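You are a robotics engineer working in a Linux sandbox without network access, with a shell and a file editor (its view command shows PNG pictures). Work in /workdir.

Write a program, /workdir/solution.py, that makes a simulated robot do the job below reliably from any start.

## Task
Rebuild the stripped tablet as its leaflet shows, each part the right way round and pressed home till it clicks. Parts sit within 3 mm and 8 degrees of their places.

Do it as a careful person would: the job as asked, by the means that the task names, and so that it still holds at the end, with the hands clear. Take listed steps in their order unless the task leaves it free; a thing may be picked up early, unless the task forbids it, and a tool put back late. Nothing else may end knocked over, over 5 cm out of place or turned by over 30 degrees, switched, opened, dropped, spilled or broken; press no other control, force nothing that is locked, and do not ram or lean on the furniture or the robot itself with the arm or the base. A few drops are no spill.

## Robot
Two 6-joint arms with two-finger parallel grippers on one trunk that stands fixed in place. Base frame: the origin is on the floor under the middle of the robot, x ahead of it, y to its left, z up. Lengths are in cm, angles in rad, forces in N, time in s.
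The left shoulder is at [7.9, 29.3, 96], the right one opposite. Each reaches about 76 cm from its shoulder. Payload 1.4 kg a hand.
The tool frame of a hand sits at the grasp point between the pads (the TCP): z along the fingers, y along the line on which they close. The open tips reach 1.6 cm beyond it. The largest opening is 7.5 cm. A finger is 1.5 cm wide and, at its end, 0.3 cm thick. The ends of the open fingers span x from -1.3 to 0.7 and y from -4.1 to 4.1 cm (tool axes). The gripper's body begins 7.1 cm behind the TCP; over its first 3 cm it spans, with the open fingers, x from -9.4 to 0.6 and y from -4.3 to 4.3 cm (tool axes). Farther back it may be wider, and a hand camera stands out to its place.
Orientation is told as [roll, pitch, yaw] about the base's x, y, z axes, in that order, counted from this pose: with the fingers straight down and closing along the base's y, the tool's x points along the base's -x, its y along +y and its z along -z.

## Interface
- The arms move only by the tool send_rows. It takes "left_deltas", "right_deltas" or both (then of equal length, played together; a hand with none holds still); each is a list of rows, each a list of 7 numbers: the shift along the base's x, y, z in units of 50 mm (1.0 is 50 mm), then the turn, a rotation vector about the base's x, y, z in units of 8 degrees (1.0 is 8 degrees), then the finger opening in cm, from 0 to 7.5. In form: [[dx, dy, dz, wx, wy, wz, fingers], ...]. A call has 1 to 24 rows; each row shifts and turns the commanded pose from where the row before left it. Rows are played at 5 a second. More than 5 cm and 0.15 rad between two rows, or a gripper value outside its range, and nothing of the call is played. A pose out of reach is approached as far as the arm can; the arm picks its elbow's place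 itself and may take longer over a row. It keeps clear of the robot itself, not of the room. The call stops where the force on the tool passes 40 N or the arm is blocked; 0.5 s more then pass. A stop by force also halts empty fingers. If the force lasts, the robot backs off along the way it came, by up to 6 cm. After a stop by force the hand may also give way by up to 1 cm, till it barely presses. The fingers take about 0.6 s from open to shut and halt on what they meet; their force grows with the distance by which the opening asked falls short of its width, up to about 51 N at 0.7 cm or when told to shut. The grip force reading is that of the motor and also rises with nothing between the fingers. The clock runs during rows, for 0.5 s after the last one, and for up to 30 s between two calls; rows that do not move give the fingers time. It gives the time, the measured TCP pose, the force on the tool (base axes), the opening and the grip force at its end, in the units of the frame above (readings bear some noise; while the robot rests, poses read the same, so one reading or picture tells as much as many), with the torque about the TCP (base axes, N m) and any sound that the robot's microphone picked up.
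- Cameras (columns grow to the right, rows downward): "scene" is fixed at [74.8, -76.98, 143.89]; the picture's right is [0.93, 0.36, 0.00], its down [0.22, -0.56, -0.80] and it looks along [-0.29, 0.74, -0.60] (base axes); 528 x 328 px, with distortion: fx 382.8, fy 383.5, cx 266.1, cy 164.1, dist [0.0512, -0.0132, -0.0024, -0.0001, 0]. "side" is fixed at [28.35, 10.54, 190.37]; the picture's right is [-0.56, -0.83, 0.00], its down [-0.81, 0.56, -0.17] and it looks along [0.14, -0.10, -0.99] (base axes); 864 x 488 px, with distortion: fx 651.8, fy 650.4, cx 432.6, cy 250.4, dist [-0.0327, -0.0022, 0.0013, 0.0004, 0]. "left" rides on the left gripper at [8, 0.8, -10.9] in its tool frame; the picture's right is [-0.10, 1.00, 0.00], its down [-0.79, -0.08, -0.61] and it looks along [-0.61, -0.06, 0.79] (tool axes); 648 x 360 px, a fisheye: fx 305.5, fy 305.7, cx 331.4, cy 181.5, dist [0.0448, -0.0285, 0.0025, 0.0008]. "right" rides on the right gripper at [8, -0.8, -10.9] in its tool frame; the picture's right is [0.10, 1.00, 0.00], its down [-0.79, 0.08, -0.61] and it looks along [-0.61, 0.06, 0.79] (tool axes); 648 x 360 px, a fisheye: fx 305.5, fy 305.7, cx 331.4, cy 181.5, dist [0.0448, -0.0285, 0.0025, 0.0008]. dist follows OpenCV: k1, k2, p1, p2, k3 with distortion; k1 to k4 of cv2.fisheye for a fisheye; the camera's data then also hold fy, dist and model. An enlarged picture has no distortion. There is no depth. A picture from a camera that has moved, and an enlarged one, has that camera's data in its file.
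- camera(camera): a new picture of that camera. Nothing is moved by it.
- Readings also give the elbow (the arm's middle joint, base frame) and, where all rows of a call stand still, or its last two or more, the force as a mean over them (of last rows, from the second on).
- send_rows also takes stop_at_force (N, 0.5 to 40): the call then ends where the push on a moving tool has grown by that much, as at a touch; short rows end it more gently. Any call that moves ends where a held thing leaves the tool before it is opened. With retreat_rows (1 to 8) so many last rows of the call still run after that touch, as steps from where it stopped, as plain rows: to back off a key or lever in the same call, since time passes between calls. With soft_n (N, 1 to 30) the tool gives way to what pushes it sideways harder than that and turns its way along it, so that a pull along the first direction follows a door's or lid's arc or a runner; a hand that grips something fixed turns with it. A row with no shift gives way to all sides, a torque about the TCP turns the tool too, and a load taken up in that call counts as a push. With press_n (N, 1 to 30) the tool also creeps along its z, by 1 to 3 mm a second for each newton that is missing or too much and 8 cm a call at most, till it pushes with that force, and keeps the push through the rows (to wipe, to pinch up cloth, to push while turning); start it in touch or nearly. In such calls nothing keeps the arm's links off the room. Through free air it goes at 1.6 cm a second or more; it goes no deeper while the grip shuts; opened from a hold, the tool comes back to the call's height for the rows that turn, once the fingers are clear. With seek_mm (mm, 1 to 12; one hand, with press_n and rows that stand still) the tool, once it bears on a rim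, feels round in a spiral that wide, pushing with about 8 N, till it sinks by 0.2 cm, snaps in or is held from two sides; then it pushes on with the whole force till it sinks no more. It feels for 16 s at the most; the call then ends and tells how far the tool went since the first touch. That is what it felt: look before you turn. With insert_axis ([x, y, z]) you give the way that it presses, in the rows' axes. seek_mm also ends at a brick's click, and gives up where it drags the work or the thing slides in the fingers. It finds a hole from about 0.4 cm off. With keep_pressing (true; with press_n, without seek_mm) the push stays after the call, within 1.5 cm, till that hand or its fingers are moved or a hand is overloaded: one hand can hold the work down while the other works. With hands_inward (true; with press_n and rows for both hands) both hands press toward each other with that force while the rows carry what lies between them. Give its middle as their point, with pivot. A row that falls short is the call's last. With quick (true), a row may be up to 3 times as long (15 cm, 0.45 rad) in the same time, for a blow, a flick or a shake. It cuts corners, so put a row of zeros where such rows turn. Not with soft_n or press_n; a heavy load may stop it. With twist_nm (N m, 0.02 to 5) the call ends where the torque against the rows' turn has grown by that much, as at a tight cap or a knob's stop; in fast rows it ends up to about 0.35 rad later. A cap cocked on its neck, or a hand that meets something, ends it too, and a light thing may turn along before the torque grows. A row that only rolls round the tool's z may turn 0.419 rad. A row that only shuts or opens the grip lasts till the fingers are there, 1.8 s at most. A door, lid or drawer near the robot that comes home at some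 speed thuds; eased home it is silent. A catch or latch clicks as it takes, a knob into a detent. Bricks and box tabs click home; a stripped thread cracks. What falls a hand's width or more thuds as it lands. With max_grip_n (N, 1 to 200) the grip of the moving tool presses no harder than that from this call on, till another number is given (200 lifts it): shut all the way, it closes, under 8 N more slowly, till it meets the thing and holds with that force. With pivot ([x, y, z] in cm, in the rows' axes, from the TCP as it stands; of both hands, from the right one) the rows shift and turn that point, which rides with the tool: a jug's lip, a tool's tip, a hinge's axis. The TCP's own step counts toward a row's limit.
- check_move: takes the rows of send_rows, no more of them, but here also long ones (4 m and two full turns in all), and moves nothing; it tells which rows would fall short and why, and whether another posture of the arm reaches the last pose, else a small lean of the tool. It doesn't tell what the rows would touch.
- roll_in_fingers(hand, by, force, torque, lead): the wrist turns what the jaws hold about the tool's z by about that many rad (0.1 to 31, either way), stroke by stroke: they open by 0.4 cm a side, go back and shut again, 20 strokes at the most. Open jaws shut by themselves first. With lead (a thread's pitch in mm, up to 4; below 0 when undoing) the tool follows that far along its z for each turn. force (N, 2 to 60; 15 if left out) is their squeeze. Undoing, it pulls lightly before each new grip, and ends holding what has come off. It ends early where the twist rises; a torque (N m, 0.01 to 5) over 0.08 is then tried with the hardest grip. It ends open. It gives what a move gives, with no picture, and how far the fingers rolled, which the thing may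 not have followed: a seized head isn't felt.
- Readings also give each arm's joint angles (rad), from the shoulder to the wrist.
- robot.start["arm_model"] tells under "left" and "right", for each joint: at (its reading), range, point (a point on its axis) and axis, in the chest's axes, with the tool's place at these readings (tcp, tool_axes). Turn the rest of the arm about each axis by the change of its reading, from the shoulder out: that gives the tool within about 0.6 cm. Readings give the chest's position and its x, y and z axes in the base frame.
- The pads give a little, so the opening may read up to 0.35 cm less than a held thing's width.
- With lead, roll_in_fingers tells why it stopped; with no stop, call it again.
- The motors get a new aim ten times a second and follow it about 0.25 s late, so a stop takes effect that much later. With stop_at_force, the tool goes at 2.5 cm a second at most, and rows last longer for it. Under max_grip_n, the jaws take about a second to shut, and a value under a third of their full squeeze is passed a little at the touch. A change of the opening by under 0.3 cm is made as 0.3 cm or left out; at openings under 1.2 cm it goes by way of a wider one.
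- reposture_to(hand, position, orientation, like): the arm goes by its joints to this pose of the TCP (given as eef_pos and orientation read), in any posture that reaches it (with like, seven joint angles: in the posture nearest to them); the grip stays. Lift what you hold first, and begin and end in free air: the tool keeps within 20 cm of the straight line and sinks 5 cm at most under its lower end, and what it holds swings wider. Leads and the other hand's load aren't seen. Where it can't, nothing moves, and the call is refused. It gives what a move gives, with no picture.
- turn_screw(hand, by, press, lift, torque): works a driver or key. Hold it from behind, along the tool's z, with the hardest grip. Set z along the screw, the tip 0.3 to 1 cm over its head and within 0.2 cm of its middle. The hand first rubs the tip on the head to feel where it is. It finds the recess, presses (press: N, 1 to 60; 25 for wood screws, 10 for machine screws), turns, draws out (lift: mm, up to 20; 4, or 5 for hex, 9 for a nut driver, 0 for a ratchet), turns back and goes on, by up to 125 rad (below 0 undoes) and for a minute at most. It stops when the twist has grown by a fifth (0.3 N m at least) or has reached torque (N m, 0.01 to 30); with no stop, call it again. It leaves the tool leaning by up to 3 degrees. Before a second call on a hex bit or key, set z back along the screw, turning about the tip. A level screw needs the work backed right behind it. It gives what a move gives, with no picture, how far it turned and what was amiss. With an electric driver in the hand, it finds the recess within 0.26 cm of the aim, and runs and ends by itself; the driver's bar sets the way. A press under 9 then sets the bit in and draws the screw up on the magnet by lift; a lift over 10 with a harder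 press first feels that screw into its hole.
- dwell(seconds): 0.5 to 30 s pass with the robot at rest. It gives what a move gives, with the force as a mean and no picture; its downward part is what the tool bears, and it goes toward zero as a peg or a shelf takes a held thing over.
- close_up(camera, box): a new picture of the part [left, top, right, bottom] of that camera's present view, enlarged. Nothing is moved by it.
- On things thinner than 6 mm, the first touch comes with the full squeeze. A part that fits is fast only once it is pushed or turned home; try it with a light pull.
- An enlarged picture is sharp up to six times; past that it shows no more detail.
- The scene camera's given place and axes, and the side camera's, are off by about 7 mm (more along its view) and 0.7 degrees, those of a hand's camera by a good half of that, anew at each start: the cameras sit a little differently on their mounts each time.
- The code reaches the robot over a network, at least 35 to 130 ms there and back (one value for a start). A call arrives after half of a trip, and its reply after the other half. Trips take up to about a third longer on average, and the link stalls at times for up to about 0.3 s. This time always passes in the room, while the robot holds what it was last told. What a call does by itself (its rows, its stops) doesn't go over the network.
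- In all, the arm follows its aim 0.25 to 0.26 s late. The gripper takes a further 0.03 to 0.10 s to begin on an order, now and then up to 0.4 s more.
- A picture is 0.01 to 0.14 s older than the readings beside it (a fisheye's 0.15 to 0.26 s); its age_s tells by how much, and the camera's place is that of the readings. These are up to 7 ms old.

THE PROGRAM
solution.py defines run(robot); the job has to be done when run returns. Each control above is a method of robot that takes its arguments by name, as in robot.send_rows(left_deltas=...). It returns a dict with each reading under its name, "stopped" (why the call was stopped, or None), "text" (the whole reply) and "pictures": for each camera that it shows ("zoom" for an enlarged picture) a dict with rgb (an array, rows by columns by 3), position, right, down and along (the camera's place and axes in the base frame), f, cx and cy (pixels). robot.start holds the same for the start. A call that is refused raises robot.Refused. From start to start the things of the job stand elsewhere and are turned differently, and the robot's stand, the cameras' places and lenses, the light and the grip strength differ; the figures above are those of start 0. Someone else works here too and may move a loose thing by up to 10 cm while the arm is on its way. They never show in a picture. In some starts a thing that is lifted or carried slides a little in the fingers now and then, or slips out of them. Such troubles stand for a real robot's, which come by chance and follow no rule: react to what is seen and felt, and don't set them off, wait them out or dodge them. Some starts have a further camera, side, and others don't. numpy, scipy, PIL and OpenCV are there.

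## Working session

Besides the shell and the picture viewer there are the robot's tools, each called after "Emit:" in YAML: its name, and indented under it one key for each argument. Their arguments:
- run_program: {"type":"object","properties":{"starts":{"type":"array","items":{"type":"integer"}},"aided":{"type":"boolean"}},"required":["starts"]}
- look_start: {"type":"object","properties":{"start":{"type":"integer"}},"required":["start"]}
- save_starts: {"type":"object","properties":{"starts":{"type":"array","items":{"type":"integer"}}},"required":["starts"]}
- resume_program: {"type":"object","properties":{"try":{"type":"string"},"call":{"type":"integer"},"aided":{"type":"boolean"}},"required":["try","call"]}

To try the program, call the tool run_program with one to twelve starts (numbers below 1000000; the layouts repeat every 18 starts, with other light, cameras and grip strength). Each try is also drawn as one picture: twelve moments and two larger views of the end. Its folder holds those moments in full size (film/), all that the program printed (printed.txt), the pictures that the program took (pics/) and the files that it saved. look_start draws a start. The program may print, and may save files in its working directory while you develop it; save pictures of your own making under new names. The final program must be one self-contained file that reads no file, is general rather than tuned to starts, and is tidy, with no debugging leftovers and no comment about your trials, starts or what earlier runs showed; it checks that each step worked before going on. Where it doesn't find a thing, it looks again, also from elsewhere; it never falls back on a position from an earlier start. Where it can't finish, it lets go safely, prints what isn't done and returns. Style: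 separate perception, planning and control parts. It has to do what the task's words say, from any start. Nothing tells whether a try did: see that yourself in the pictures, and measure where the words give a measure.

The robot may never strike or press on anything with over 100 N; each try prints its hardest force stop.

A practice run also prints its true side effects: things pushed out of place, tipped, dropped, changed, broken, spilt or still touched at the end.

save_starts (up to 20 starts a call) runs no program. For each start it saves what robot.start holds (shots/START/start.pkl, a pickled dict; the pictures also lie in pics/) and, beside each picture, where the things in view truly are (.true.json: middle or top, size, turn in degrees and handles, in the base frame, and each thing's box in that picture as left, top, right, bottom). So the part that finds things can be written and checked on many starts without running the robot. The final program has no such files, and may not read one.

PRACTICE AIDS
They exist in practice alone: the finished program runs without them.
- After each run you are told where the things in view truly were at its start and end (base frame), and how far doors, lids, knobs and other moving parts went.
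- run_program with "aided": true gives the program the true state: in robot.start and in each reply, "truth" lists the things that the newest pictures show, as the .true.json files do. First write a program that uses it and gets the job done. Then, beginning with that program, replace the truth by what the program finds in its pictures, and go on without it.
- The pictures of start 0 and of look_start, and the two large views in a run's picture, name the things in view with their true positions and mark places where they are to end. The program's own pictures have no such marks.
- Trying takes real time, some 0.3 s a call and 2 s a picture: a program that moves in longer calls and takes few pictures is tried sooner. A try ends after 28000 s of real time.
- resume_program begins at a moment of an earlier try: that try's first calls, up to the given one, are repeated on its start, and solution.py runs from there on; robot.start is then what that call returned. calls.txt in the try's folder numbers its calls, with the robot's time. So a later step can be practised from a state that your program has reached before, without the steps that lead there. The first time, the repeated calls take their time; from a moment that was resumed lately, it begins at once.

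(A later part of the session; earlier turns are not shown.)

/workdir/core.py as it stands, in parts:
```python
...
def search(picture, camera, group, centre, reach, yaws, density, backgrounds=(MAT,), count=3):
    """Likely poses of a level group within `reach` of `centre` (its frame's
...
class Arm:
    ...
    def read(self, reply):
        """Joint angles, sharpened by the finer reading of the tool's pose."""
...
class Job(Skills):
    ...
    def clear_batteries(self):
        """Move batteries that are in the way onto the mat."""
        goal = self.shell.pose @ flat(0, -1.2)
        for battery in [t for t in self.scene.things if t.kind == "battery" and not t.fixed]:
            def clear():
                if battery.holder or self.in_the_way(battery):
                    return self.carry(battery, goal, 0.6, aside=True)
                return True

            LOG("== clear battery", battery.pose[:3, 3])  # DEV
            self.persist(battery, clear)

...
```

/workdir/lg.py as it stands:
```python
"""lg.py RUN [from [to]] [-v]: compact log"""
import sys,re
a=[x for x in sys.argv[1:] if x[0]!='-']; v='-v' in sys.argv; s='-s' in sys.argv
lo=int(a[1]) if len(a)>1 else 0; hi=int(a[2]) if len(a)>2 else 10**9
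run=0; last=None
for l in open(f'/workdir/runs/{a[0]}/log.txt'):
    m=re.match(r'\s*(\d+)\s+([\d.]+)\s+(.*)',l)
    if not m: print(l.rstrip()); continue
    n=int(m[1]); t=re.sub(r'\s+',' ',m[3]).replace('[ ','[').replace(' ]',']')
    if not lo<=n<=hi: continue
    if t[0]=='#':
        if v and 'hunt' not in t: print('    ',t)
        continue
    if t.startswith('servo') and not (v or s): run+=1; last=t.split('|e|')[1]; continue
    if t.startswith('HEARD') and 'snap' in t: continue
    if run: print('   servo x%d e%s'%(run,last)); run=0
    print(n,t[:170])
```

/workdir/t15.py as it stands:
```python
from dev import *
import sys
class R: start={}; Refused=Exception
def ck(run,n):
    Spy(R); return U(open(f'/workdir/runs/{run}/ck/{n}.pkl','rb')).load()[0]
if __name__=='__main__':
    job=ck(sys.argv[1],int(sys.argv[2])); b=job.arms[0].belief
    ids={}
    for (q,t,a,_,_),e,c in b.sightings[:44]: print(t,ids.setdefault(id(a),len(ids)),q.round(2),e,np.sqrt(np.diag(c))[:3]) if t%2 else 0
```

View /workdir/runs/002_start10/leaf_d.png

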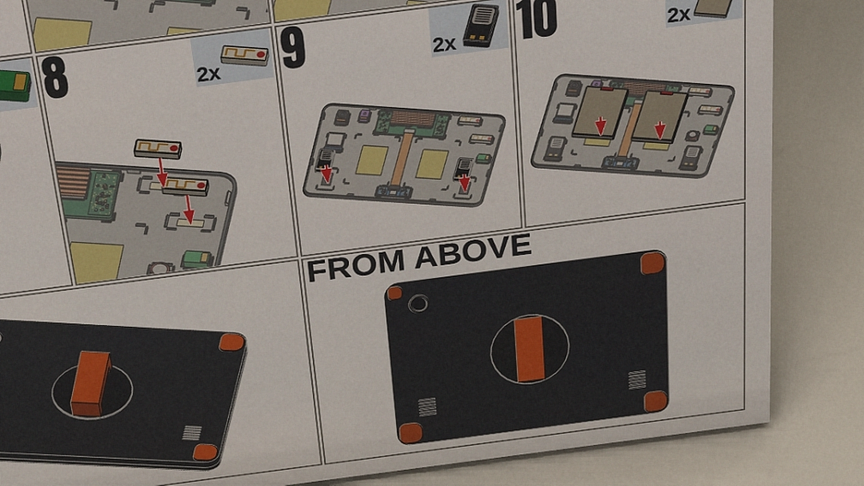

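View /workdir/runs/002_start10/leaf_c.png

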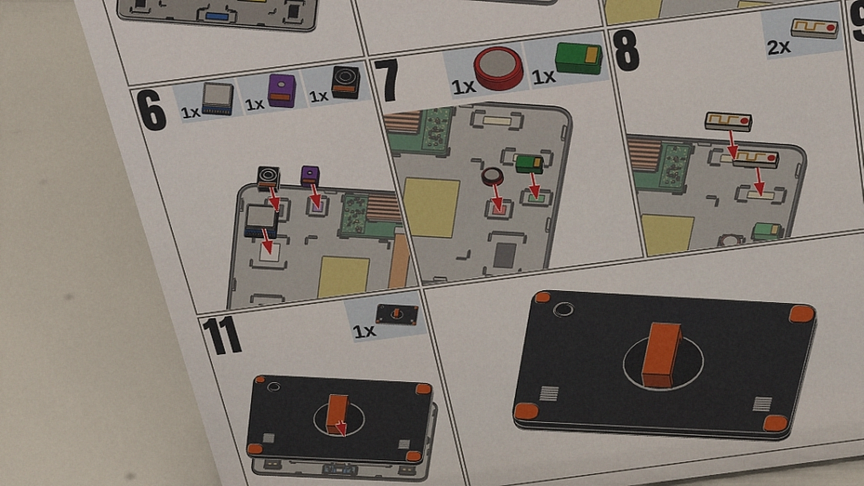

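```bash
cd /workdir; cat > sm.py <<'E'
"""sm.py RUN...: one line per part: seconds, legs, landings, presses, last force, setbacks"""
import sys,re,glob
for pat in sys.argv[1:]:
  for d in sorted(glob.glob(f'/workdir/runs/{pat}*')):
    try: L=open(d+'/log.txt').read().split('\n')
    except FileNotFoundError: continue
    out=[];cur=None;t0=0
    for l in L:
        m=re.match(r'\s*(\d+)\s+([\d.]+)\s+(.*)',l)
        if not m: continue
        n,t,x=int(m[1]),float(m[2]),m[3]
        if '== fit' in x or '== clear' in x or cur is None:
            cur=dict(name='survey' if cur is None else 'clear' if 'clear' in x else re.search(r'== fit (.*?) pics',x)[1],n=n,t=t if cur else 0,legs=0,land=0,press=0,f=0,sb=[],done=False); out.append(cur)
        cur['t1']=t
        cur['legs']+=x.startswith('route'); cur['land']+=x.startswith('landed')
        if x.startswith('pushed'):
            f=int(x.split()[1]); cur['press']+=f<=cur['f'] or not cur['f']; cur['f']=f; cur['lag']=x.split()[3]
        if x.startswith('SETBACK'): cur['sb'].append(re.sub(r'stopped in row \d+ \(\w+ hand\): |the |; .*|\(.*','',x[8:])[:28])
        if x.startswith('SLID'): cur['sb'].append('slid')
        if x.startswith('JUMP'): cur['sb'].append('J')
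        if x.startswith('HEARD') and 'snap' not in x: cur['sb'].append(x[13:25].upper())
        cur['done']|=x.startswith('DONE')
    print(d.split('/')[-1],'; '.join('%s@%d %ds%s%s%s f%d%s'%(''.join(w[:4] for w in c['name'].split()),c['n'],c['t1']-c['t'],' L%d'%c['legs']*(c['legs']>1),' l%d'%c['land']*(c['land']>c['legs']+1),' P%d'%c['press']*(c['press']>1),c['f'],' ['+','.join('%s%s'%(s,'*%d'%c['sb'].count(s)*(c['sb'].count(s)>1)) for s in dict.fromkeys(c['sb']))+']' if c['sb'] else '') for c in out if c['t1']>c['t'] or c['legs']).replace(' f0',''))
E
python sm.py 020; python lg.py 020_start7 80 200 | cut -c1-140
```

```text
020_start10 surv@7 74s; mainboar@43 68s f24; sockboar@97 52s l3; largcan@142 133s L3 f12 [fingers missed large can,held thing left tool,large can is not in fingers]; smalcan@243 90s L2 f12 [right hand out of reach, app]; heatsink@323 68s f24; ribb@376 48s; mode@416 132s L4 f24 [modem is not where it was*2]; selfcame@511 50s; rearcame@551 37s; moto@587 56s; headsock@638 87s L2 [headphone socket is not wher]; ante@700 52s; ante@744 51s; spea@788 50s f18; spea@834 77s L2 f30 [held thing left tool,speaker is not in fingers]; batt@897 73s f18; batt@953 98s L2 f18; cove@1026 65s L10 [left hand out of reach, appr*10]
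020_start19 surv@7 73s; clea@43 36s; clea@71 35s; mode@100 79s f24; spea@162 48s f24; batt@204 48s f12; batt@246 52s f18; cove@289 62s L10 [left hand out of reach, appr*10]
020_start25 surv@7 83s; batt@44 91s L2 f18 [out of reach]; cove@105 132s L10 [left hand out of reach, appr*9]
020_start28 surv@7 76s; ante@43 47s; ante@81 57s; spea@129 54s f24; spea@174 59s f30; batt@223 65s f18; batt@276 116s L2 l4 f18 [slid]; cove@365 68s L10 [left hand out of reach, appr*10]
020_start3 surv@7 78s; clea@43 32s; clea@69 43s; mainboar@105 87s f24; sockboar@175 105s L2 f12; largcan@266 66s f12; smalcan@320 55s l3 f12; heatsink@369 89s L2 f12 [fingers missed heat sink]; ribb@443 44s [slid]; mode@482 77s f24; selfcame@546 109s L3 [slid,out of reach]; rearcame@648 52s; moto@693 38s; headsock@727 49s; ante@772 90s L2; ante@854 78s; spea@932 52s f24; spea@973 67s f12; batt@1029 118s L2 f12 [J*2,battery is not where it was]; batt@1112 64s f12 [slid]; cove@1163 400s L3 P7 f24 [arm was blocked *6,J*6]
020_start7 surv@7 81s; mainboar@44 57s f18; sockboar@93 60s; largcan@136 102s L2 l15 f18 [fingers missed large can]; smalcan@244 42s f12; heatsink@281 59s f24; ribb@333 60s; mode@380 1153s L3 [fingers missed modem,work is not where it was,modem is not where it was,modem was not found*7]
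80 lies [0.015 -0.043 0. 0. 0. 0.002]
   servo x2 e 0.3
89 pushed 12 lag 5.0 tip [-0.049 -0.058 0.178]
90 pushed 18 lag 6.8 tip [-0.062 -0.055 0.066]
93 DONE main board [0.001 0.004 0. 0. 0. 0.002] TRUE tablet main board [49.1, 18.0, 74.7] yaw -90.0 tilt 0 z [74.6, 74.9]
93 CHECKPOINT 93 == fit socket board pics 47 real 211s cpu 46s
93 route right cost 1.4 + 0.1 pitch 28 at [0.159 -0. -0.11] w 1.6 open 2.1 3.6 final tilt 0.00
   servo x3 e 0.3
106 closed w 1.51 tips at [0.142 0.007 -0.23]
   servo x2 e 0.7
117 landed [-0.026 0.049 0.114 0. -0. 0.003] gap 0.11
122 lies [-0.038 -0.021 0. 0. 0. -0.04]
   servo x2 e 0.2
136 DONE socket board [0.001 -0.001 0. 0. 0. -0.025] TRUE tablet socket board [37.0, 18.0, 74.9] yaw -92.0 tilt 0 z [74.6, 75.2]
136 CHECKPOINT 136 == fit large can pics 61 real 268s cpu 48s
136 route left cost 0.1 + 0.0 pitch 10 at [-0. -0.4 -0.03] w 2.6 open 3.1 4.58 final tilt 0.00
   servo x5 e 0.4
155 SETBACK the fingers missed the large can
155 route left cost 0.1 + 0.0 pitch 10 at [-0. -0.4 -0.03] w 2.6 open 3.1 4.58 final tilt 0.00
   servo x3 e 0.3
166 closed w 2.52 tips at [-0.015 -0.558 -0.373]
   servo x5 e 0.5
182 landed [0.022 0.153 0.336 0.009 -0.004 0.] gap 0.32
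184 landed [0.022 0.154 0.319 0.009 -0.004 0.] gap 0.30
186 landed [0.022 0.153 0.311 0.009 -0.004 0.] gap 0.30
   servo x1 e 0.4
190 landed [0.022 0.163 0.332 0.009 -0.004 0.001] gap 0.32
192 landed [0.022 0.164 0.314 0.008 -0.004 0.] gap 0.30
194 landed [0.022 0.164 0.312 0.007 -0.003 0.] gap 0.30
   servo x1 e 0.5
198 landed [0.025 0.184 0.334 0.007 -0.004 0.] gap 0.32
200 landed [0.025 0.185 0.317 0.007 -0.004 0.] gap 0.30
```

```bash
cd /workdir; python lg.py 020_start7 136 167 -v | cut -c1-120; python lg.py 020_start10 142 185 -v | cut -c1-120 | grep -v sight
```

```text
     #44 sight 0.94 1127
     #44 measure socket board 0.90 194
136 DONE socket board [0.001 -0.001 0. 0. 0. -0.025] TRUE tablet socket board [37.0, 18.0, 74.9] yaw -92.0 tilt 0 z [74.
136 CHECKPOINT 136 == fit large can pics 61 real 268s cpu 48s
136 route left cost 0.1 + 0.0 pitch 10 at [-0. -0.4 -0.03] w 2.6 open 3.1 4.58 final tilt 0.00
     #45 sight 0.98 1037
     #45 measure large can 0.96 260
     #46 sight 0.98 777
     #46 measure large can 0.88 237
140 servo [0.092 -0.294 0.007 0.003 -0.005] z 0.18 |e| 1.5
     #47 sight 0.99 796
     #47 measure large can 0.90 242
142 servo [-0.062 -0.096 0.015 0.008 -0.] z 0.20 |e| 0.6
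     #48 sight 0.98 754
     #48 measure large can 0.85 230
144 servo [-0.119 -0.045 0.003 -0.006 -0.002] z 0.16 |e| 0.4
     #49 sight 0.98 690
     #49 measure large can 0.90 243
147 servo [0.037 -0.202 -0.003 -0.014 -0.001] z -0.33 |e| 0.8
     #50 sight 0.97 743
     #50 measure large can 0.86 233
151 servo [-0.121 -0.049 0.004 -0.005 0.] z 0.10 |e| 0.4
155 SETBACK the fingers missed the large can
155 route left cost 0.1 + 0.0 pitch 10 at [-0. -0.4 -0.03] w 2.6 open 3.1 4.58 final tilt 0.00
     #51 sight 0.98 1095
     #51 measure large can 0.96 258
     #52 sight 0.98 787
     #52 measure large can 0.89 241
159 servo [0.079 -0.157 0.005 -0. 0.001] z 0.19 |e| 0.9
     #53 sight 0.98 747
     #53 measure large can 0.86 231
161 servo [0. -0.072 -0.005 -0.014 -0.001] z 0.11 |e| 0.3
     #54 sight 0.97 736
     #54 measure large can 0.86 231
163 servo [0. -0.073 -0.005 -0.013 -0.] z 0.09 |e| 0.3
     #55 sight 0.93 588
     #55 measure large can 0.89 187
166 closed w 2.52 tips at [-0.015 -0.558 -0.373]
     #44 measure socket board 0.91 189
142 DONE socket board [-0.025 0.011 0. 0. 0. 0.007] TRUE tablet socket board [31.8, 8.0, 74.8] yaw -90.0 tilt 0 z [74.6,
142 CHECKPOINT 142 == fit large can pics 64 real 282s cpu 48s
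142 route left cost 0.4 + 0.2 pitch 20 at [-0.25 0. -0.03] w 2.2 open 2.7 4.17 final tilt 0.00
     #45 measure large can 0.99 263
     #46 measure large can 0.98 261
148 servo [0.285 0.144 0.004 0.003 0.005] z 0.53 |e| 1.6
     #47 measure large can 0.97 259
150 servo [0.212 0.081 -0.001 0. 0.006] z 0.00 |e| 1.1
     #48 measure large can 0.99 264
152 servo [0.284 0.108 -0.018 -0.008 0.008] z -0.21 |e| 0.9
     #49 measure large can 0.98 262
154 servo [0.279 0.108 -0.018 -0.007 0.008] z -0.21 |e| 0.9
     #50 measure large can 0.98 262
158 servo [0.248 0.097 -0.016 -0.007 0.009] z -0.16 |e| 0.8
     #51 measure large can 0.99 265
160 servo [0.215 0.085 -0.015 -0.006 0.008] z -0.08 |e| 0.7
166 SETBACK the fingers missed the large can
166 route left cost 0.4 + 0.2 pitch 20 at [-0.25 0. -0.03] w 2.2 open 2.7 4.17 final tilt 0.00
     #52 measure large can 0.97 258
     #53 measure large can 0.97 261
170 servo [0.348 0.107 -0.01 -0.002 -0.002] z -0.17 |e| 1.8
     #54 measure large can 0.97 261
172 servo [-0.102 -0.067 0.007 0.006 0.004] z -0.16 |e| 0.6
     #55 measure large can 0.97 260
174 servo [-0.107 -0.072 -0.002 0.002 0.003] z 0.16 |e| 0.4
     #56 measure large can 0.97 260
176 servo [-0.097 -0.07 -0.003 0.002 0.004] z 0.15 |e| 0.4
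     #57 measure large can 0.98 262
178 servo [0.041 -0.016 -0.009 -0.001 0.004] z -0.23 |e| 0.2
     #58 measure large can 0.99 264
180 servo [0.036 -0.02 -0.009 -0. 0.004] z -0.22 |e| 0.2
     #59 measure large can 0.97 261
185 servo [-0.013 -0.037 -0.007 0. 0.005] z -0.12 |e| 0.2
```

```bash
cd /workdir; cat > am.py <<'E'
"""am.py RUN from to [joint]: per send, in mrad: move, aim-q at the end"""
import pickle,sys,numpy as np
def load(run):
    f=open(f'/workdir/runs/{run}/arm.pkl','rb'); R=[]
    while True:
        try: R.append(pickle.load(f))
        except EOFError: return R
if __name__=='__main__':
    np.set_printoptions(precision=1,suppress=True,linewidth=200,floatmode='fixed')
    for n,side,before,aims,q,play,w in load(sys.argv[1]):
        if int(sys.argv[2])<=n<=int(sys.argv[3]): print(n,side[0],len(aims),'move',1e3*(q-before),'lead',1e3*(aims[-1]-q),'play1',1e3*play[:,1],'w %.2f'%w)
E
python am.py 020_start7 142 168; python am.py 020_start10 150 166
```

```text
143 l 5 move [ 0.0 19.7 -1.6  2.1 -1.1 -1.0] lead [-0.8 27.0 -1.7 -3.4  0.4  1.7] play1 [25.1 34.1] w 4.60
145 l 3 move [ 0.0 -0.8  1.7 -1.0  0.0  0.1] lead [-0.8 31.5 -5.1 -0.3 -0.8  0.7] play1 [25.8 34.1] w 4.60
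146 l 3 move [ 0.0 10.9 -1.8  0.8  0.3 -0.2] lead [-0.8 25.0 -1.6 -2.0 -1.0  0.9] play1 [25.8 34.1] w 4.60
148 l 3 move [ 0.0 -2.0 -0.1 -1.2 -1.1  0.5] lead [ -0.8 -39.7  -3.3  -0.0   0.3   0.2] play1 [25.5 34.1] w 4.60
149 l 3 move [ 0.0 -0.5 -1.4  1.1  0.0  0.0] lead [ -0.8 -44.8  -2.0  -2.4  -0.8   0.7] play1 [25.5 34.1] w 4.60
150 l 3 move [ 0.0 -8.3  1.2 -1.9  0.2 -0.2] lead [ -0.8 -41.6  -4.6   0.7  -1.0   1.0] play1 [25.5 34.1] w 4.60
152 l 1 move [ 0.0 -6.2 -0.4  0.2  0.5 -0.0] lead [ -0.8 -35.4  -4.2   0.4  -1.5   1.0] play1 [25.5 36.7] w 0.00
153 l 1 move [ 0.0  0.3  0.3  0.3 -0.8 -0.4] lead [-0.8 -5.9 -3.7 -1.6  0.1  1.2] play1 [25.5 36.7] w 0.00
154 l 1 move [ 0.0 -0.3  0.5 -0.3  2.4  0.8] lead [-0.8 -5.6 -4.2 -1.3 -2.3  0.4] play1 [25.5 36.7] w 4.56
155 l 7 move [  0.0 -27.8  -0.8  -2.0  -1.8   0.2] lead [ -0.8 -43.2  -2.6   0.7   1.1   0.6] play1 [25.5 36.7] w 4.56
156 l 6 move [  0.0 -22.2 -47.8 101.0   4.6  -0.4] lead [ 10.2  25.0 -17.8  18.5  22.1  21.2] play1 [25.5 39.0] w 4.56
158 l 5 move [  2.2  46.1  35.4 -80.2  -1.4   0.1] lead [  8.4  21.0  27.0 -23.6   3.4   3.2] play1 [25.5 39.0] w 4.56
160 l 5 move [ 0.0 19.5 -2.5  1.6 -1.1  0.3] lead [-0.8 26.2  1.9 -3.4  0.3  0.4] play1 [23.9 39.0] w 4.56
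162 l 3 move [ 0.0 -0.2  0.9 -0.9 -0.0 -0.8] lead [-0.8 28.9 -1.4 -0.8 -0.7  1.5] play1 [24.7 39.0] w 4.56
164 l 1 move [ 0.0 10.6 -0.9  0.8 -0.2  0.9] lead [-0.8 18.3 -0.5 -1.6 -0.6  0.6] play1 [24.7 39.0] w 2.52
165 l 1 move [ 0.0  0.3 -1.5  0.6 -0.3 -0.1] lead [-0.8 -7.5  0.9 -2.3 -0.4  0.8] play1 [24.7 39.0] w 2.52
167 l 5 move [  0.0 -18.6   0.0  -2.4  -0.6  -0.5] lead [ -0.8 -41.2  -0.6   0.6  -0.1   1.3] play1 [24.7 39.0] w 2.52
168 l 12 move [-454.7  -55.2    1.5   27.7  -72.6 -569.2] lead [ -4.5 -33.3   9.1 -15.7 -20.9 -17.1] play1 [24.7 39.8] w 2.52
151 l 5 move [ 0.0 20.4 -1.1  1.0 -0.0  0.1] lead [-0.9 25.9  0.6 -3.3  0.3 -0.5] play1 [26.2 26.4] w 4.20
153 l 3 move [ 0.0 -2.9  1.3 -1.1  0.1  0.5] lead [ -0.9 -27.9  -1.8  -1.2   0.2  -0.8] play1 [26.1 26.4] w 4.20
155 l 3 move [ 0.0 -0.2 -0.4  0.0  0.0 -0.1] lead [ -0.9 -32.1  -0.2  -2.3   0.2  -0.3] play1 [26.1 26.4] w 4.20
156 l 3 move [ 0.0  0.2 -1.7  1.4 -1.1 -0.5] lead [ -0.9 -36.5   1.2  -3.6   1.3   0.1] play1 [26.1 26.4] w 4.20
157 l 3 move [ 0.0 -2.0  1.9 -1.4  0.7  0.6] lead [ -0.9 -38.9  -2.5  -0.8  -0.5  -1.0] play1 [26.1 26.4] w 4.20
159 l 3 move [ 0.0 -1.2 -0.4 -0.3 -0.3  0.2] lead [ -0.9 -40.8  -0.2  -2.0   0.6  -0.6] play1 [26.1 26.4] w 4.20
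161 l 1 move [ 0.0 -9.5  0.8  0.5 -0.5 -0.2] lead [ -0.9 -31.4  -1.0  -2.4   1.0  -0.4] play1 [26.1 26.4] w 0.00
162 l 1 move [ 0.0  1.8 -0.3 -0.3  0.6 -0.4] lead [-0.9 -2.0 -0.3 -1.9 -0.4  0.0] play1 [26.1 26.4] w 0.00
163 l 1 move [ 0.0  0.3 -0.8  0.8  0.2 -0.2] lead [-0.9 -2.3  0.6 -2.8 -0.5  0.2] play1 [26.1 26.4] w 4.12
164 l 7 move [  0.0 -19.2   0.7  -1.4  -0.2   0.9] lead [ -0.9 -37.9  -1.2  -0.9   0.4  -1.3] play1 [26.1 26.4] w 4.12
165 l 4 move [ 0.0 -2.3 -0.2  0.1 -0.8 -0.0] lead [ -0.9 -47.1  -0.3  -2.4   1.0  -0.4] play1 [26.1 30.4] w 4.12
166 l 4 move [  0.0 -16.6  -0.1  -0.1   0.5  -0.4] lead [ -0.9 -39.7  -0.5  -2.2  -0.3   0.0] play1 [26.1 30.4] w 4.12
```

```bash
cd /workdir; python lg.py 020_start10 185 200 | cut -c1-130; python lg.py 020_start10 243 323 | cut -c1-200;  python lg.py 020_start10 834 897 | cut -c1-130; grep -h -B3 SLID runs/020_start*/log.txt | grep -v "servo\|sight" | sed 's/  */ /g' | cut -c1-110
```

```text
   servo x1 e 0.2
188 closed w 2.11 tips at [-0.254 0.01 -0.018]
191 STOPPED send_rows stopped in row 6 (left hand): the held thing left the tool; the commanded pose is now the measured one
193 SETBACK stopped in row 6 (left hand): the held thing left the tool; the commanded pose is now the measured one
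193 SETBACK the large can is not in the fingers
199 found large can 0.80 [28.772 -14.335 74.443] yaw -88 tilt 18
199 route left cost 0.1 + 0.2 pitch 10 at [-0.4 0. -0.03] w 2.2 open 2.7 4.17 final tilt 0.00
243 DONE large can [0.016 -0.01 0. 0. 0. -0.001] TRUE large shield can [44.5, 9.4, 75.0] yaw -90.0 tilt 0 z [74.8, 75.1]
243 CHECKPOINT 243 == fit small can pics 97 real 410s cpu 57s
243 route right cost 0.6 + 0.1 pitch 20 at [0.25 -0. -0.03] w 2.2 open 2.7 4.17 final tilt 0.00
   servo x8 e 0.6
267 closed w 2.10 tips at [0.358 0.012 0.123]
   servo x8 e 10.9
290 SETBACK right hand out of reach, approached as far as the arm can: row 1 (row 1: the arm can't take that pose from this posture; short by 0.8 cm and 0.017 rad)
290 route right cost 0.0 + 0.7 pitch 20 at [0.371 0.014 0.125] w 2.2 open 2.8 None final tilt 0.00
   servo x5 e 0.7
304 landed [-0.067 0.049 0.177 0.002 -0.006 -0.01] gap 0.17
306 landed [-0.071 -0.026 0.037 0.001 -0.006 -0.013] gap 0.03
310 lies [-0.023 -0.014 0. 0. 0. -0.007]
   servo x2 e 0.5
320 pushed 12 lag 6.9 tip [-0.052 -0.057 -0.02]
323 DONE small can [0.01 0.003 0. 0. 0. -0.01] TRUE small shield can [44.5, 6.2, 75.0] yaw -91.0 tilt 0 z [74.8, 75.1]
323 CHECKPOINT 323 == fit heat sink pics 128 real 519s cpu 62s
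323 route right cost 0.8 + 0.8 pitch 20 at [0.25 -0. -0.02] w 2.2 open 2.7 4.2 final tilt 0.00
834 DONE speaker [0.013 0.004 0. 0. 0. 0.003] TRUE tablet speaker [34.1, 17.2, 74.9] yaw -90.0 tilt 0 z [74.6, 75.3]
834 CHECKPOINT 834 == fit speaker pics 315 real 1152s cpu 114s
834 route left cost 0.2 + 0.1 pitch 0 at [-0. -0.5 0.25] w 2.0 open 2.5 4.0 final tilt 0.00
   servo x4 e 0.8
847 closed w 1.93 tips at [-0.007 -0.767 0.195]
848 STOPPED send_rows stopped in row 5 (left hand): the held thing left the tool; the commanded pose is now the measured one
850 SETBACK stopped in row 5 (left hand): the held thing left the tool; the commanded pose is now the measured one
850 SETBACK the speaker is not in the fingers
854 found speaker 0.96 [29.832 45.269 75.333] yaw -89 tilt 1
854 route left cost 0.2 + 0.1 pitch 0 at [-0. -0.5 0.25] w 2.0 open 2.5 4.0 final tilt 0.00
   servo x3 e 0.5
865 closed w 1.93 tips at [-0.008 -0.509 0.258]
   servo x3 e 0.9
877 landed [0.001 -0.013 0.008 -0.001 0.007 -0.001] gap -0.00
882 lies [-0.006 -0.012 0. 0. 0. 0.002]
   servo x2 e 0.3
891 pushed 12 lag 4.3 tip [-0.111 -0.057 0.596]
892 pushed 18 lag 5.9 tip [-0.101 -0.073 0.592]
893 pushed 24 lag 7.5 tip [-0.109 -0.071 0.58]
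894 pushed 30 lag 9.1 tip [-0.077 -0.028 0.464]
897 DONE speaker [0.01 0.006 0. 0. 0. -0.] TRUE tablet speaker [33.9, -1.2, 74.9] yaw -90.0 tilt 0 z [74.6, 75.3]
897 CHECKPOINT 897 == fit battery pics 337 real 1224s cpu 120s
897 route right cost 1.8 + 0.8 pitch 28 at [-0. -1.759 0.26] w 5.6 open 6.1 7.5 final tilt 0.00
 348 453.2 #125 measure battery 0.80 429
 348 453.2 #125 measure battery 0.87 472
 348 453.2 SLID [ 0.018 0.071 -0.198 -0.004 0.011 0.004]
--
 461 582.1 #166 measure ribbon 0.74 134
 461 582.1 #166 measure ribbon 0.83 148
 461 582.1 SLID [ 0.003 -0.026 -0.145 0.001 -0.001 -0.006]
--
 586 726.8 #211 measure selfie camera 0.88 73
 586 726.8 #211 measure selfie camera 0.94 80
 586 726.8 SLID [ 0.007 -0.066 -0.062 0.078 -0.03 -0.016]
--
1133 1369.0 #421 measure battery 0.55 286
1133 1369.0 #421 measure battery 0.87 461
1133 1369.0 SLID [-0.002 0.048 -0.14 0.075 -0.003 -0.002]
```

```bash
cd /workdir; python lg.py 020_start10 268 305 -s | cut -c1-100; python am.py 020_start10 270 290; python - <<'E'
from am import *
np.set_printoptions(precision=2,suppress=True)
for r in load('020_start10'):
    if 270<=r[0]<=272: print(r[4])
from t15 import *
j=ck('020_start10',243); print(j.arms[1].chain.limits.T)
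E
```

```text
273 servo [-0.121 -0.209 -0.004 -0.002 -0.004] z 0.55 |e| 4.9
275 servo [-0.341 0.123 -0.008 -0.001 -0.007] z 0.28 |e| 7.3
277 servo [-0.577 0.443 -0.01 0.006 -0.002] z 0.27 |e| 14.7
279 servo [-0.786 0.745 -0.02 0.011 -0.005] z 0.27 |e| 21.9
281 servo [-1.022 1.067 -0.032 0.021 -0.005] z 0.52 |e| 29.9
283 servo [-1.234 1.388 -0.047 0.03 -0.003] z 0.66 |e| 37.5
285 servo [-1.136 1.264 -0.034 0.021 -0.004] z -0.13 |e| 34.3
287 servo [0.204 -0.499 0.004 -0.013 -0.004] z 0.98 |e| 10.9
290 SETBACK right hand out of reach, approached as far as the arm can: row 1 (row 1: the arm can't t
290 route right cost 0.0 + 0.7 pitch 20 at [0.371 0.014 0.125] w 2.2 open 2.8 None final tilt 0.00
294 servo [0.199 -0.245 0.018 0.006 0.01] z 0.34 |e| 6.4
296 servo [0.193 -0.237 0.032 -0.007 0.012] z -0.59 |e| 6.2
298 servo [0.172 -0.207 0.009 0.004 0.007] z 0.35 |e| 5.5
300 servo [0.24 -0.32 0.02 0.001 0.014] z 0.15 |e| 8.1
302 servo [-0.015 0.027 0.002 0.012 0.007] z 0.09 |e| 0.7
304 landed [-0.067 0.049 0.177 0.002 -0.006 -0.01] gap 0.17
270 r 4 move [ -1.5  -3.8  51.9 -26.7  -0.0   3.6] lead [  6.2 -60.9  61.7 -56.6  32.8  36.5] play1 [ 8.2 48.1] w 2.10
272 r 5 move [  0.0  27.6  40.1 -74.7   8.0   5.8] lead [  2.3  -6.6  73.4 -60.5  28.8  38.3] play1 [ 8.2 52.6] w 2.10
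274 r 4 move [  0.0  21.0 -32.3   8.9  -3.4  -1.9] lead [  4.7  -2.3  40.0 -21.0   8.0  14.2] play1 [ 8.2 52.6] w 2.10
276 r 3 move [  0.0  24.6 -48.1  17.6   0.4  -0.9] lead [  4.7 -11.9  55.8 -29.7   4.2  13.2] play1 [ 7.3 52.6] w 2.10
278 r 3 move [  0.0  26.5 -53.6  21.2   0.3   0.2] lead [  4.7 -14.6  61.4 -33.4   4.3  12.1] play1 [ 6.7 52.6] w 2.10
280 r 3 move [  0.0  18.1 -45.1   9.8  -0.7   0.2] lead [  4.7  -6.7  52.8 -22.0   5.3  12.1] play1 [ 6.3 52.6] w 2.10
282 r 4 move [  0.0  46.7 -99.5  37.7   0.2   0.0] lead [  4.7 -30.9 107.3 -49.9   4.4  12.2] play1 [ 6.1 52.6] w 2.10
284 r 4 move [  0.0  48.4 -71.9  37.1   0.4   0.1] lead [  4.7 -30.3  79.6 -49.3   4.3  12.1] play1 [ 5.9 52.6] w 2.10
286 r 3 move [  0.0  15.9 -80.9 117.6   5.7  -1.6] lead [  4.7 -39.3  88.6 -36.6  27.8  13.8] play1 [ 5.8 52.6] w 2.10
[ 0.71  1.16  0.72  1.06  1.21 -0.9 ]
[ 0.71  1.19  0.76  0.99  1.22 -0.9 ]
[[-2.583 -1.536  0.035 -1.536  0.035 -2.059]
 [ 3.019  2.059  3.054  1.536  3.107  2.059]]
```

```bash
cd /workdir; python lg.py 020_start7 380 425 -v | grep -v servo | cut -c1-100 | tr '\n' ';' | sed 's/  */ /g'; echo; python lg.py 020_start10 416 470 -v | grep -v "servo\|sight" | cut -c1-100 | tr '\n' ';' | sed 's/  */ /g'
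```

```text
 #135 sight 0.93 1747; #135 measure ribbon 0.97 209;380 DONE ribbon [-0.007 -0.101 0. 0. 0. 0.005] TRUE tablet ribbon [42.4, 18.0, 75.0] yaw -90.0 tilt ;380 CHECKPOINT 380 == fit modem pics 152 real 583s cpu 64s;380 route left cost 4.1 + 0.3 pitch 38 at [-0.08 0. 0.01] w 3.0 open 3.5 5.0 final tilt 0.00; #136 sight 0.90 227; #136 measure modem 0.92 187; #137 sight 0.75 233; #137 measure modem 0.92 196; #138 sight 0.81 245; #138 measure modem 0.92 195; #139 sight 0.83 263; #139 measure modem 0.93 189;393 SETBACK the fingers missed the modem;393 route left cost 4.2 + 0.3 pitch 38 at [-0.08 0. 0.01] w 3.0 open 3.5 5.0 final tilt 0.00; #140 sight 0.92 245; #140 measure modem 0.91 188; #141 sight 0.93 253; #141 measure modem 0.90 197; #142 sight 0.79 242; #142 measure modem 0.92 194; #143 sight 0.83 252; #143 measure modem 0.93 198; #144 sight 0.85 281; #144 measure modem 0.93 188; #145 sight 0.86 280; #145 measure modem 0.91 195; #146 sight 0.91 288; #146 measure modem 0.92 196; #147 sight 0.89 275; #147 measure modem 0.90 198; #148 sight 0.88 270; #148 measure modem 0.89 196;411 SETBACK the work is not where it was;411 route left cost 4.3 + 0.3 pitch 38 at [-0.08 0. 0.01] w 3.0 open 3.5 5.0 final tilt 0.00; #149 sight 0.01 1; #149 measure modem 0.11 26; #149 measure modem 0.14 33;413 SETBACK the modem is not where it was; #150 sight 0.88 711; #151 sight 0.77 387; #152 sight 0.92 751; #153 sight 0.78 403; #154 sight 0.84 386;
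 #140 measure ribbon 0.67 216; #140 measure ribbon 0.67 216;416 DONE ribbon [-0.004 -0.104 0. 0. 0. 0.019] TRUE tablet ribbon [37.5, 8.0, 75.0] yaw -89.0 tilt 0;416 CHECKPOINT 416 == fit modem pics 160 real 641s cpu 69s;416 route right cost 0.2 + 0.1 pitch 0 at [-0. -0.5 0.01] w 2.2 open 2.7 4.2 [4. -1.2 0.02 0. 0. 0.]; #141 measure modem 0.57 119; #141 measure modem 0.57 120; #142 measure modem 0.60 133; #142 measure modem 0.60 133; #143 measure modem 0.69 157; #143 measure modem 0.68 154; #144 measure modem 0.00 0; #144 measure modem 0.00 0; #145 measure modem 0.65 138; #145 measure modem 0.65 138; #146 measure modem 0.71 160; #147 measure modem 0.00 0; #147 measure modem 0.00 0;430 SETBACK the modem is not where it was;435 found modem 0.62 [30.318 -35.392 75.154] yaw -82 tilt 5;435 route right cost 0.1 + 0.0 pitch 10 at [-0. -0.4 0.01] w 2.2 open 2.7 4.2 [4. -1.2 0.02 0. 0. 0.; #150 measure modem 0.00 0; #150 measure modem 0.00 0;437 SETBACK the modem is not where it was;441 found modem 0.64 [30.312 -35.388 75.157] yaw -82 tilt 5;441 route right cost 0.1 + 0.0 pitch 10 at [-0. -0.4 0.01] w 2.2 open 2.7 4.2 [4. -1.2 0.02 0. 0. 0.; #153 measure modem 0.71 153; #154 measure modem 0.72 161; #155 measure modem 0.00 0; #155 measure modem 0.71 163; #156 measure modem 0.62 140; #156 measure modem 0.00 0; #157 measure modem 0.00 0; #157 measure modem 0.00 0; #158 measure modem 0.47 60; #158 measure modem 0.61 87;454 closed w 2.10 tips at [-0. -0.462 -0.189]; #159 measure modem 0.81 116; #160 measure modem 0.70 102; #161 measure modem 0.77 112;462 landed [0.075 -0.182 0.172 -0.005 0.001 0.006] gap 0.16; #162 measure modem 0.79 115;464 landed [0.076 -0.182 0.17 -0.006 -0. 0.006] gap 0.16; #163 measure modem 0.79 114;466 landed [0.076 -0.182 0.167 -0.006 -0. 0.005] gap 0.16;
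```

```bash
cd /workdir; python show.py 020_start7 f 139 148 149 150 151 152; cp v/a.png v/b.png; python show.py 020_start10 c 141 143 144 147
```

```text
(no output)
```

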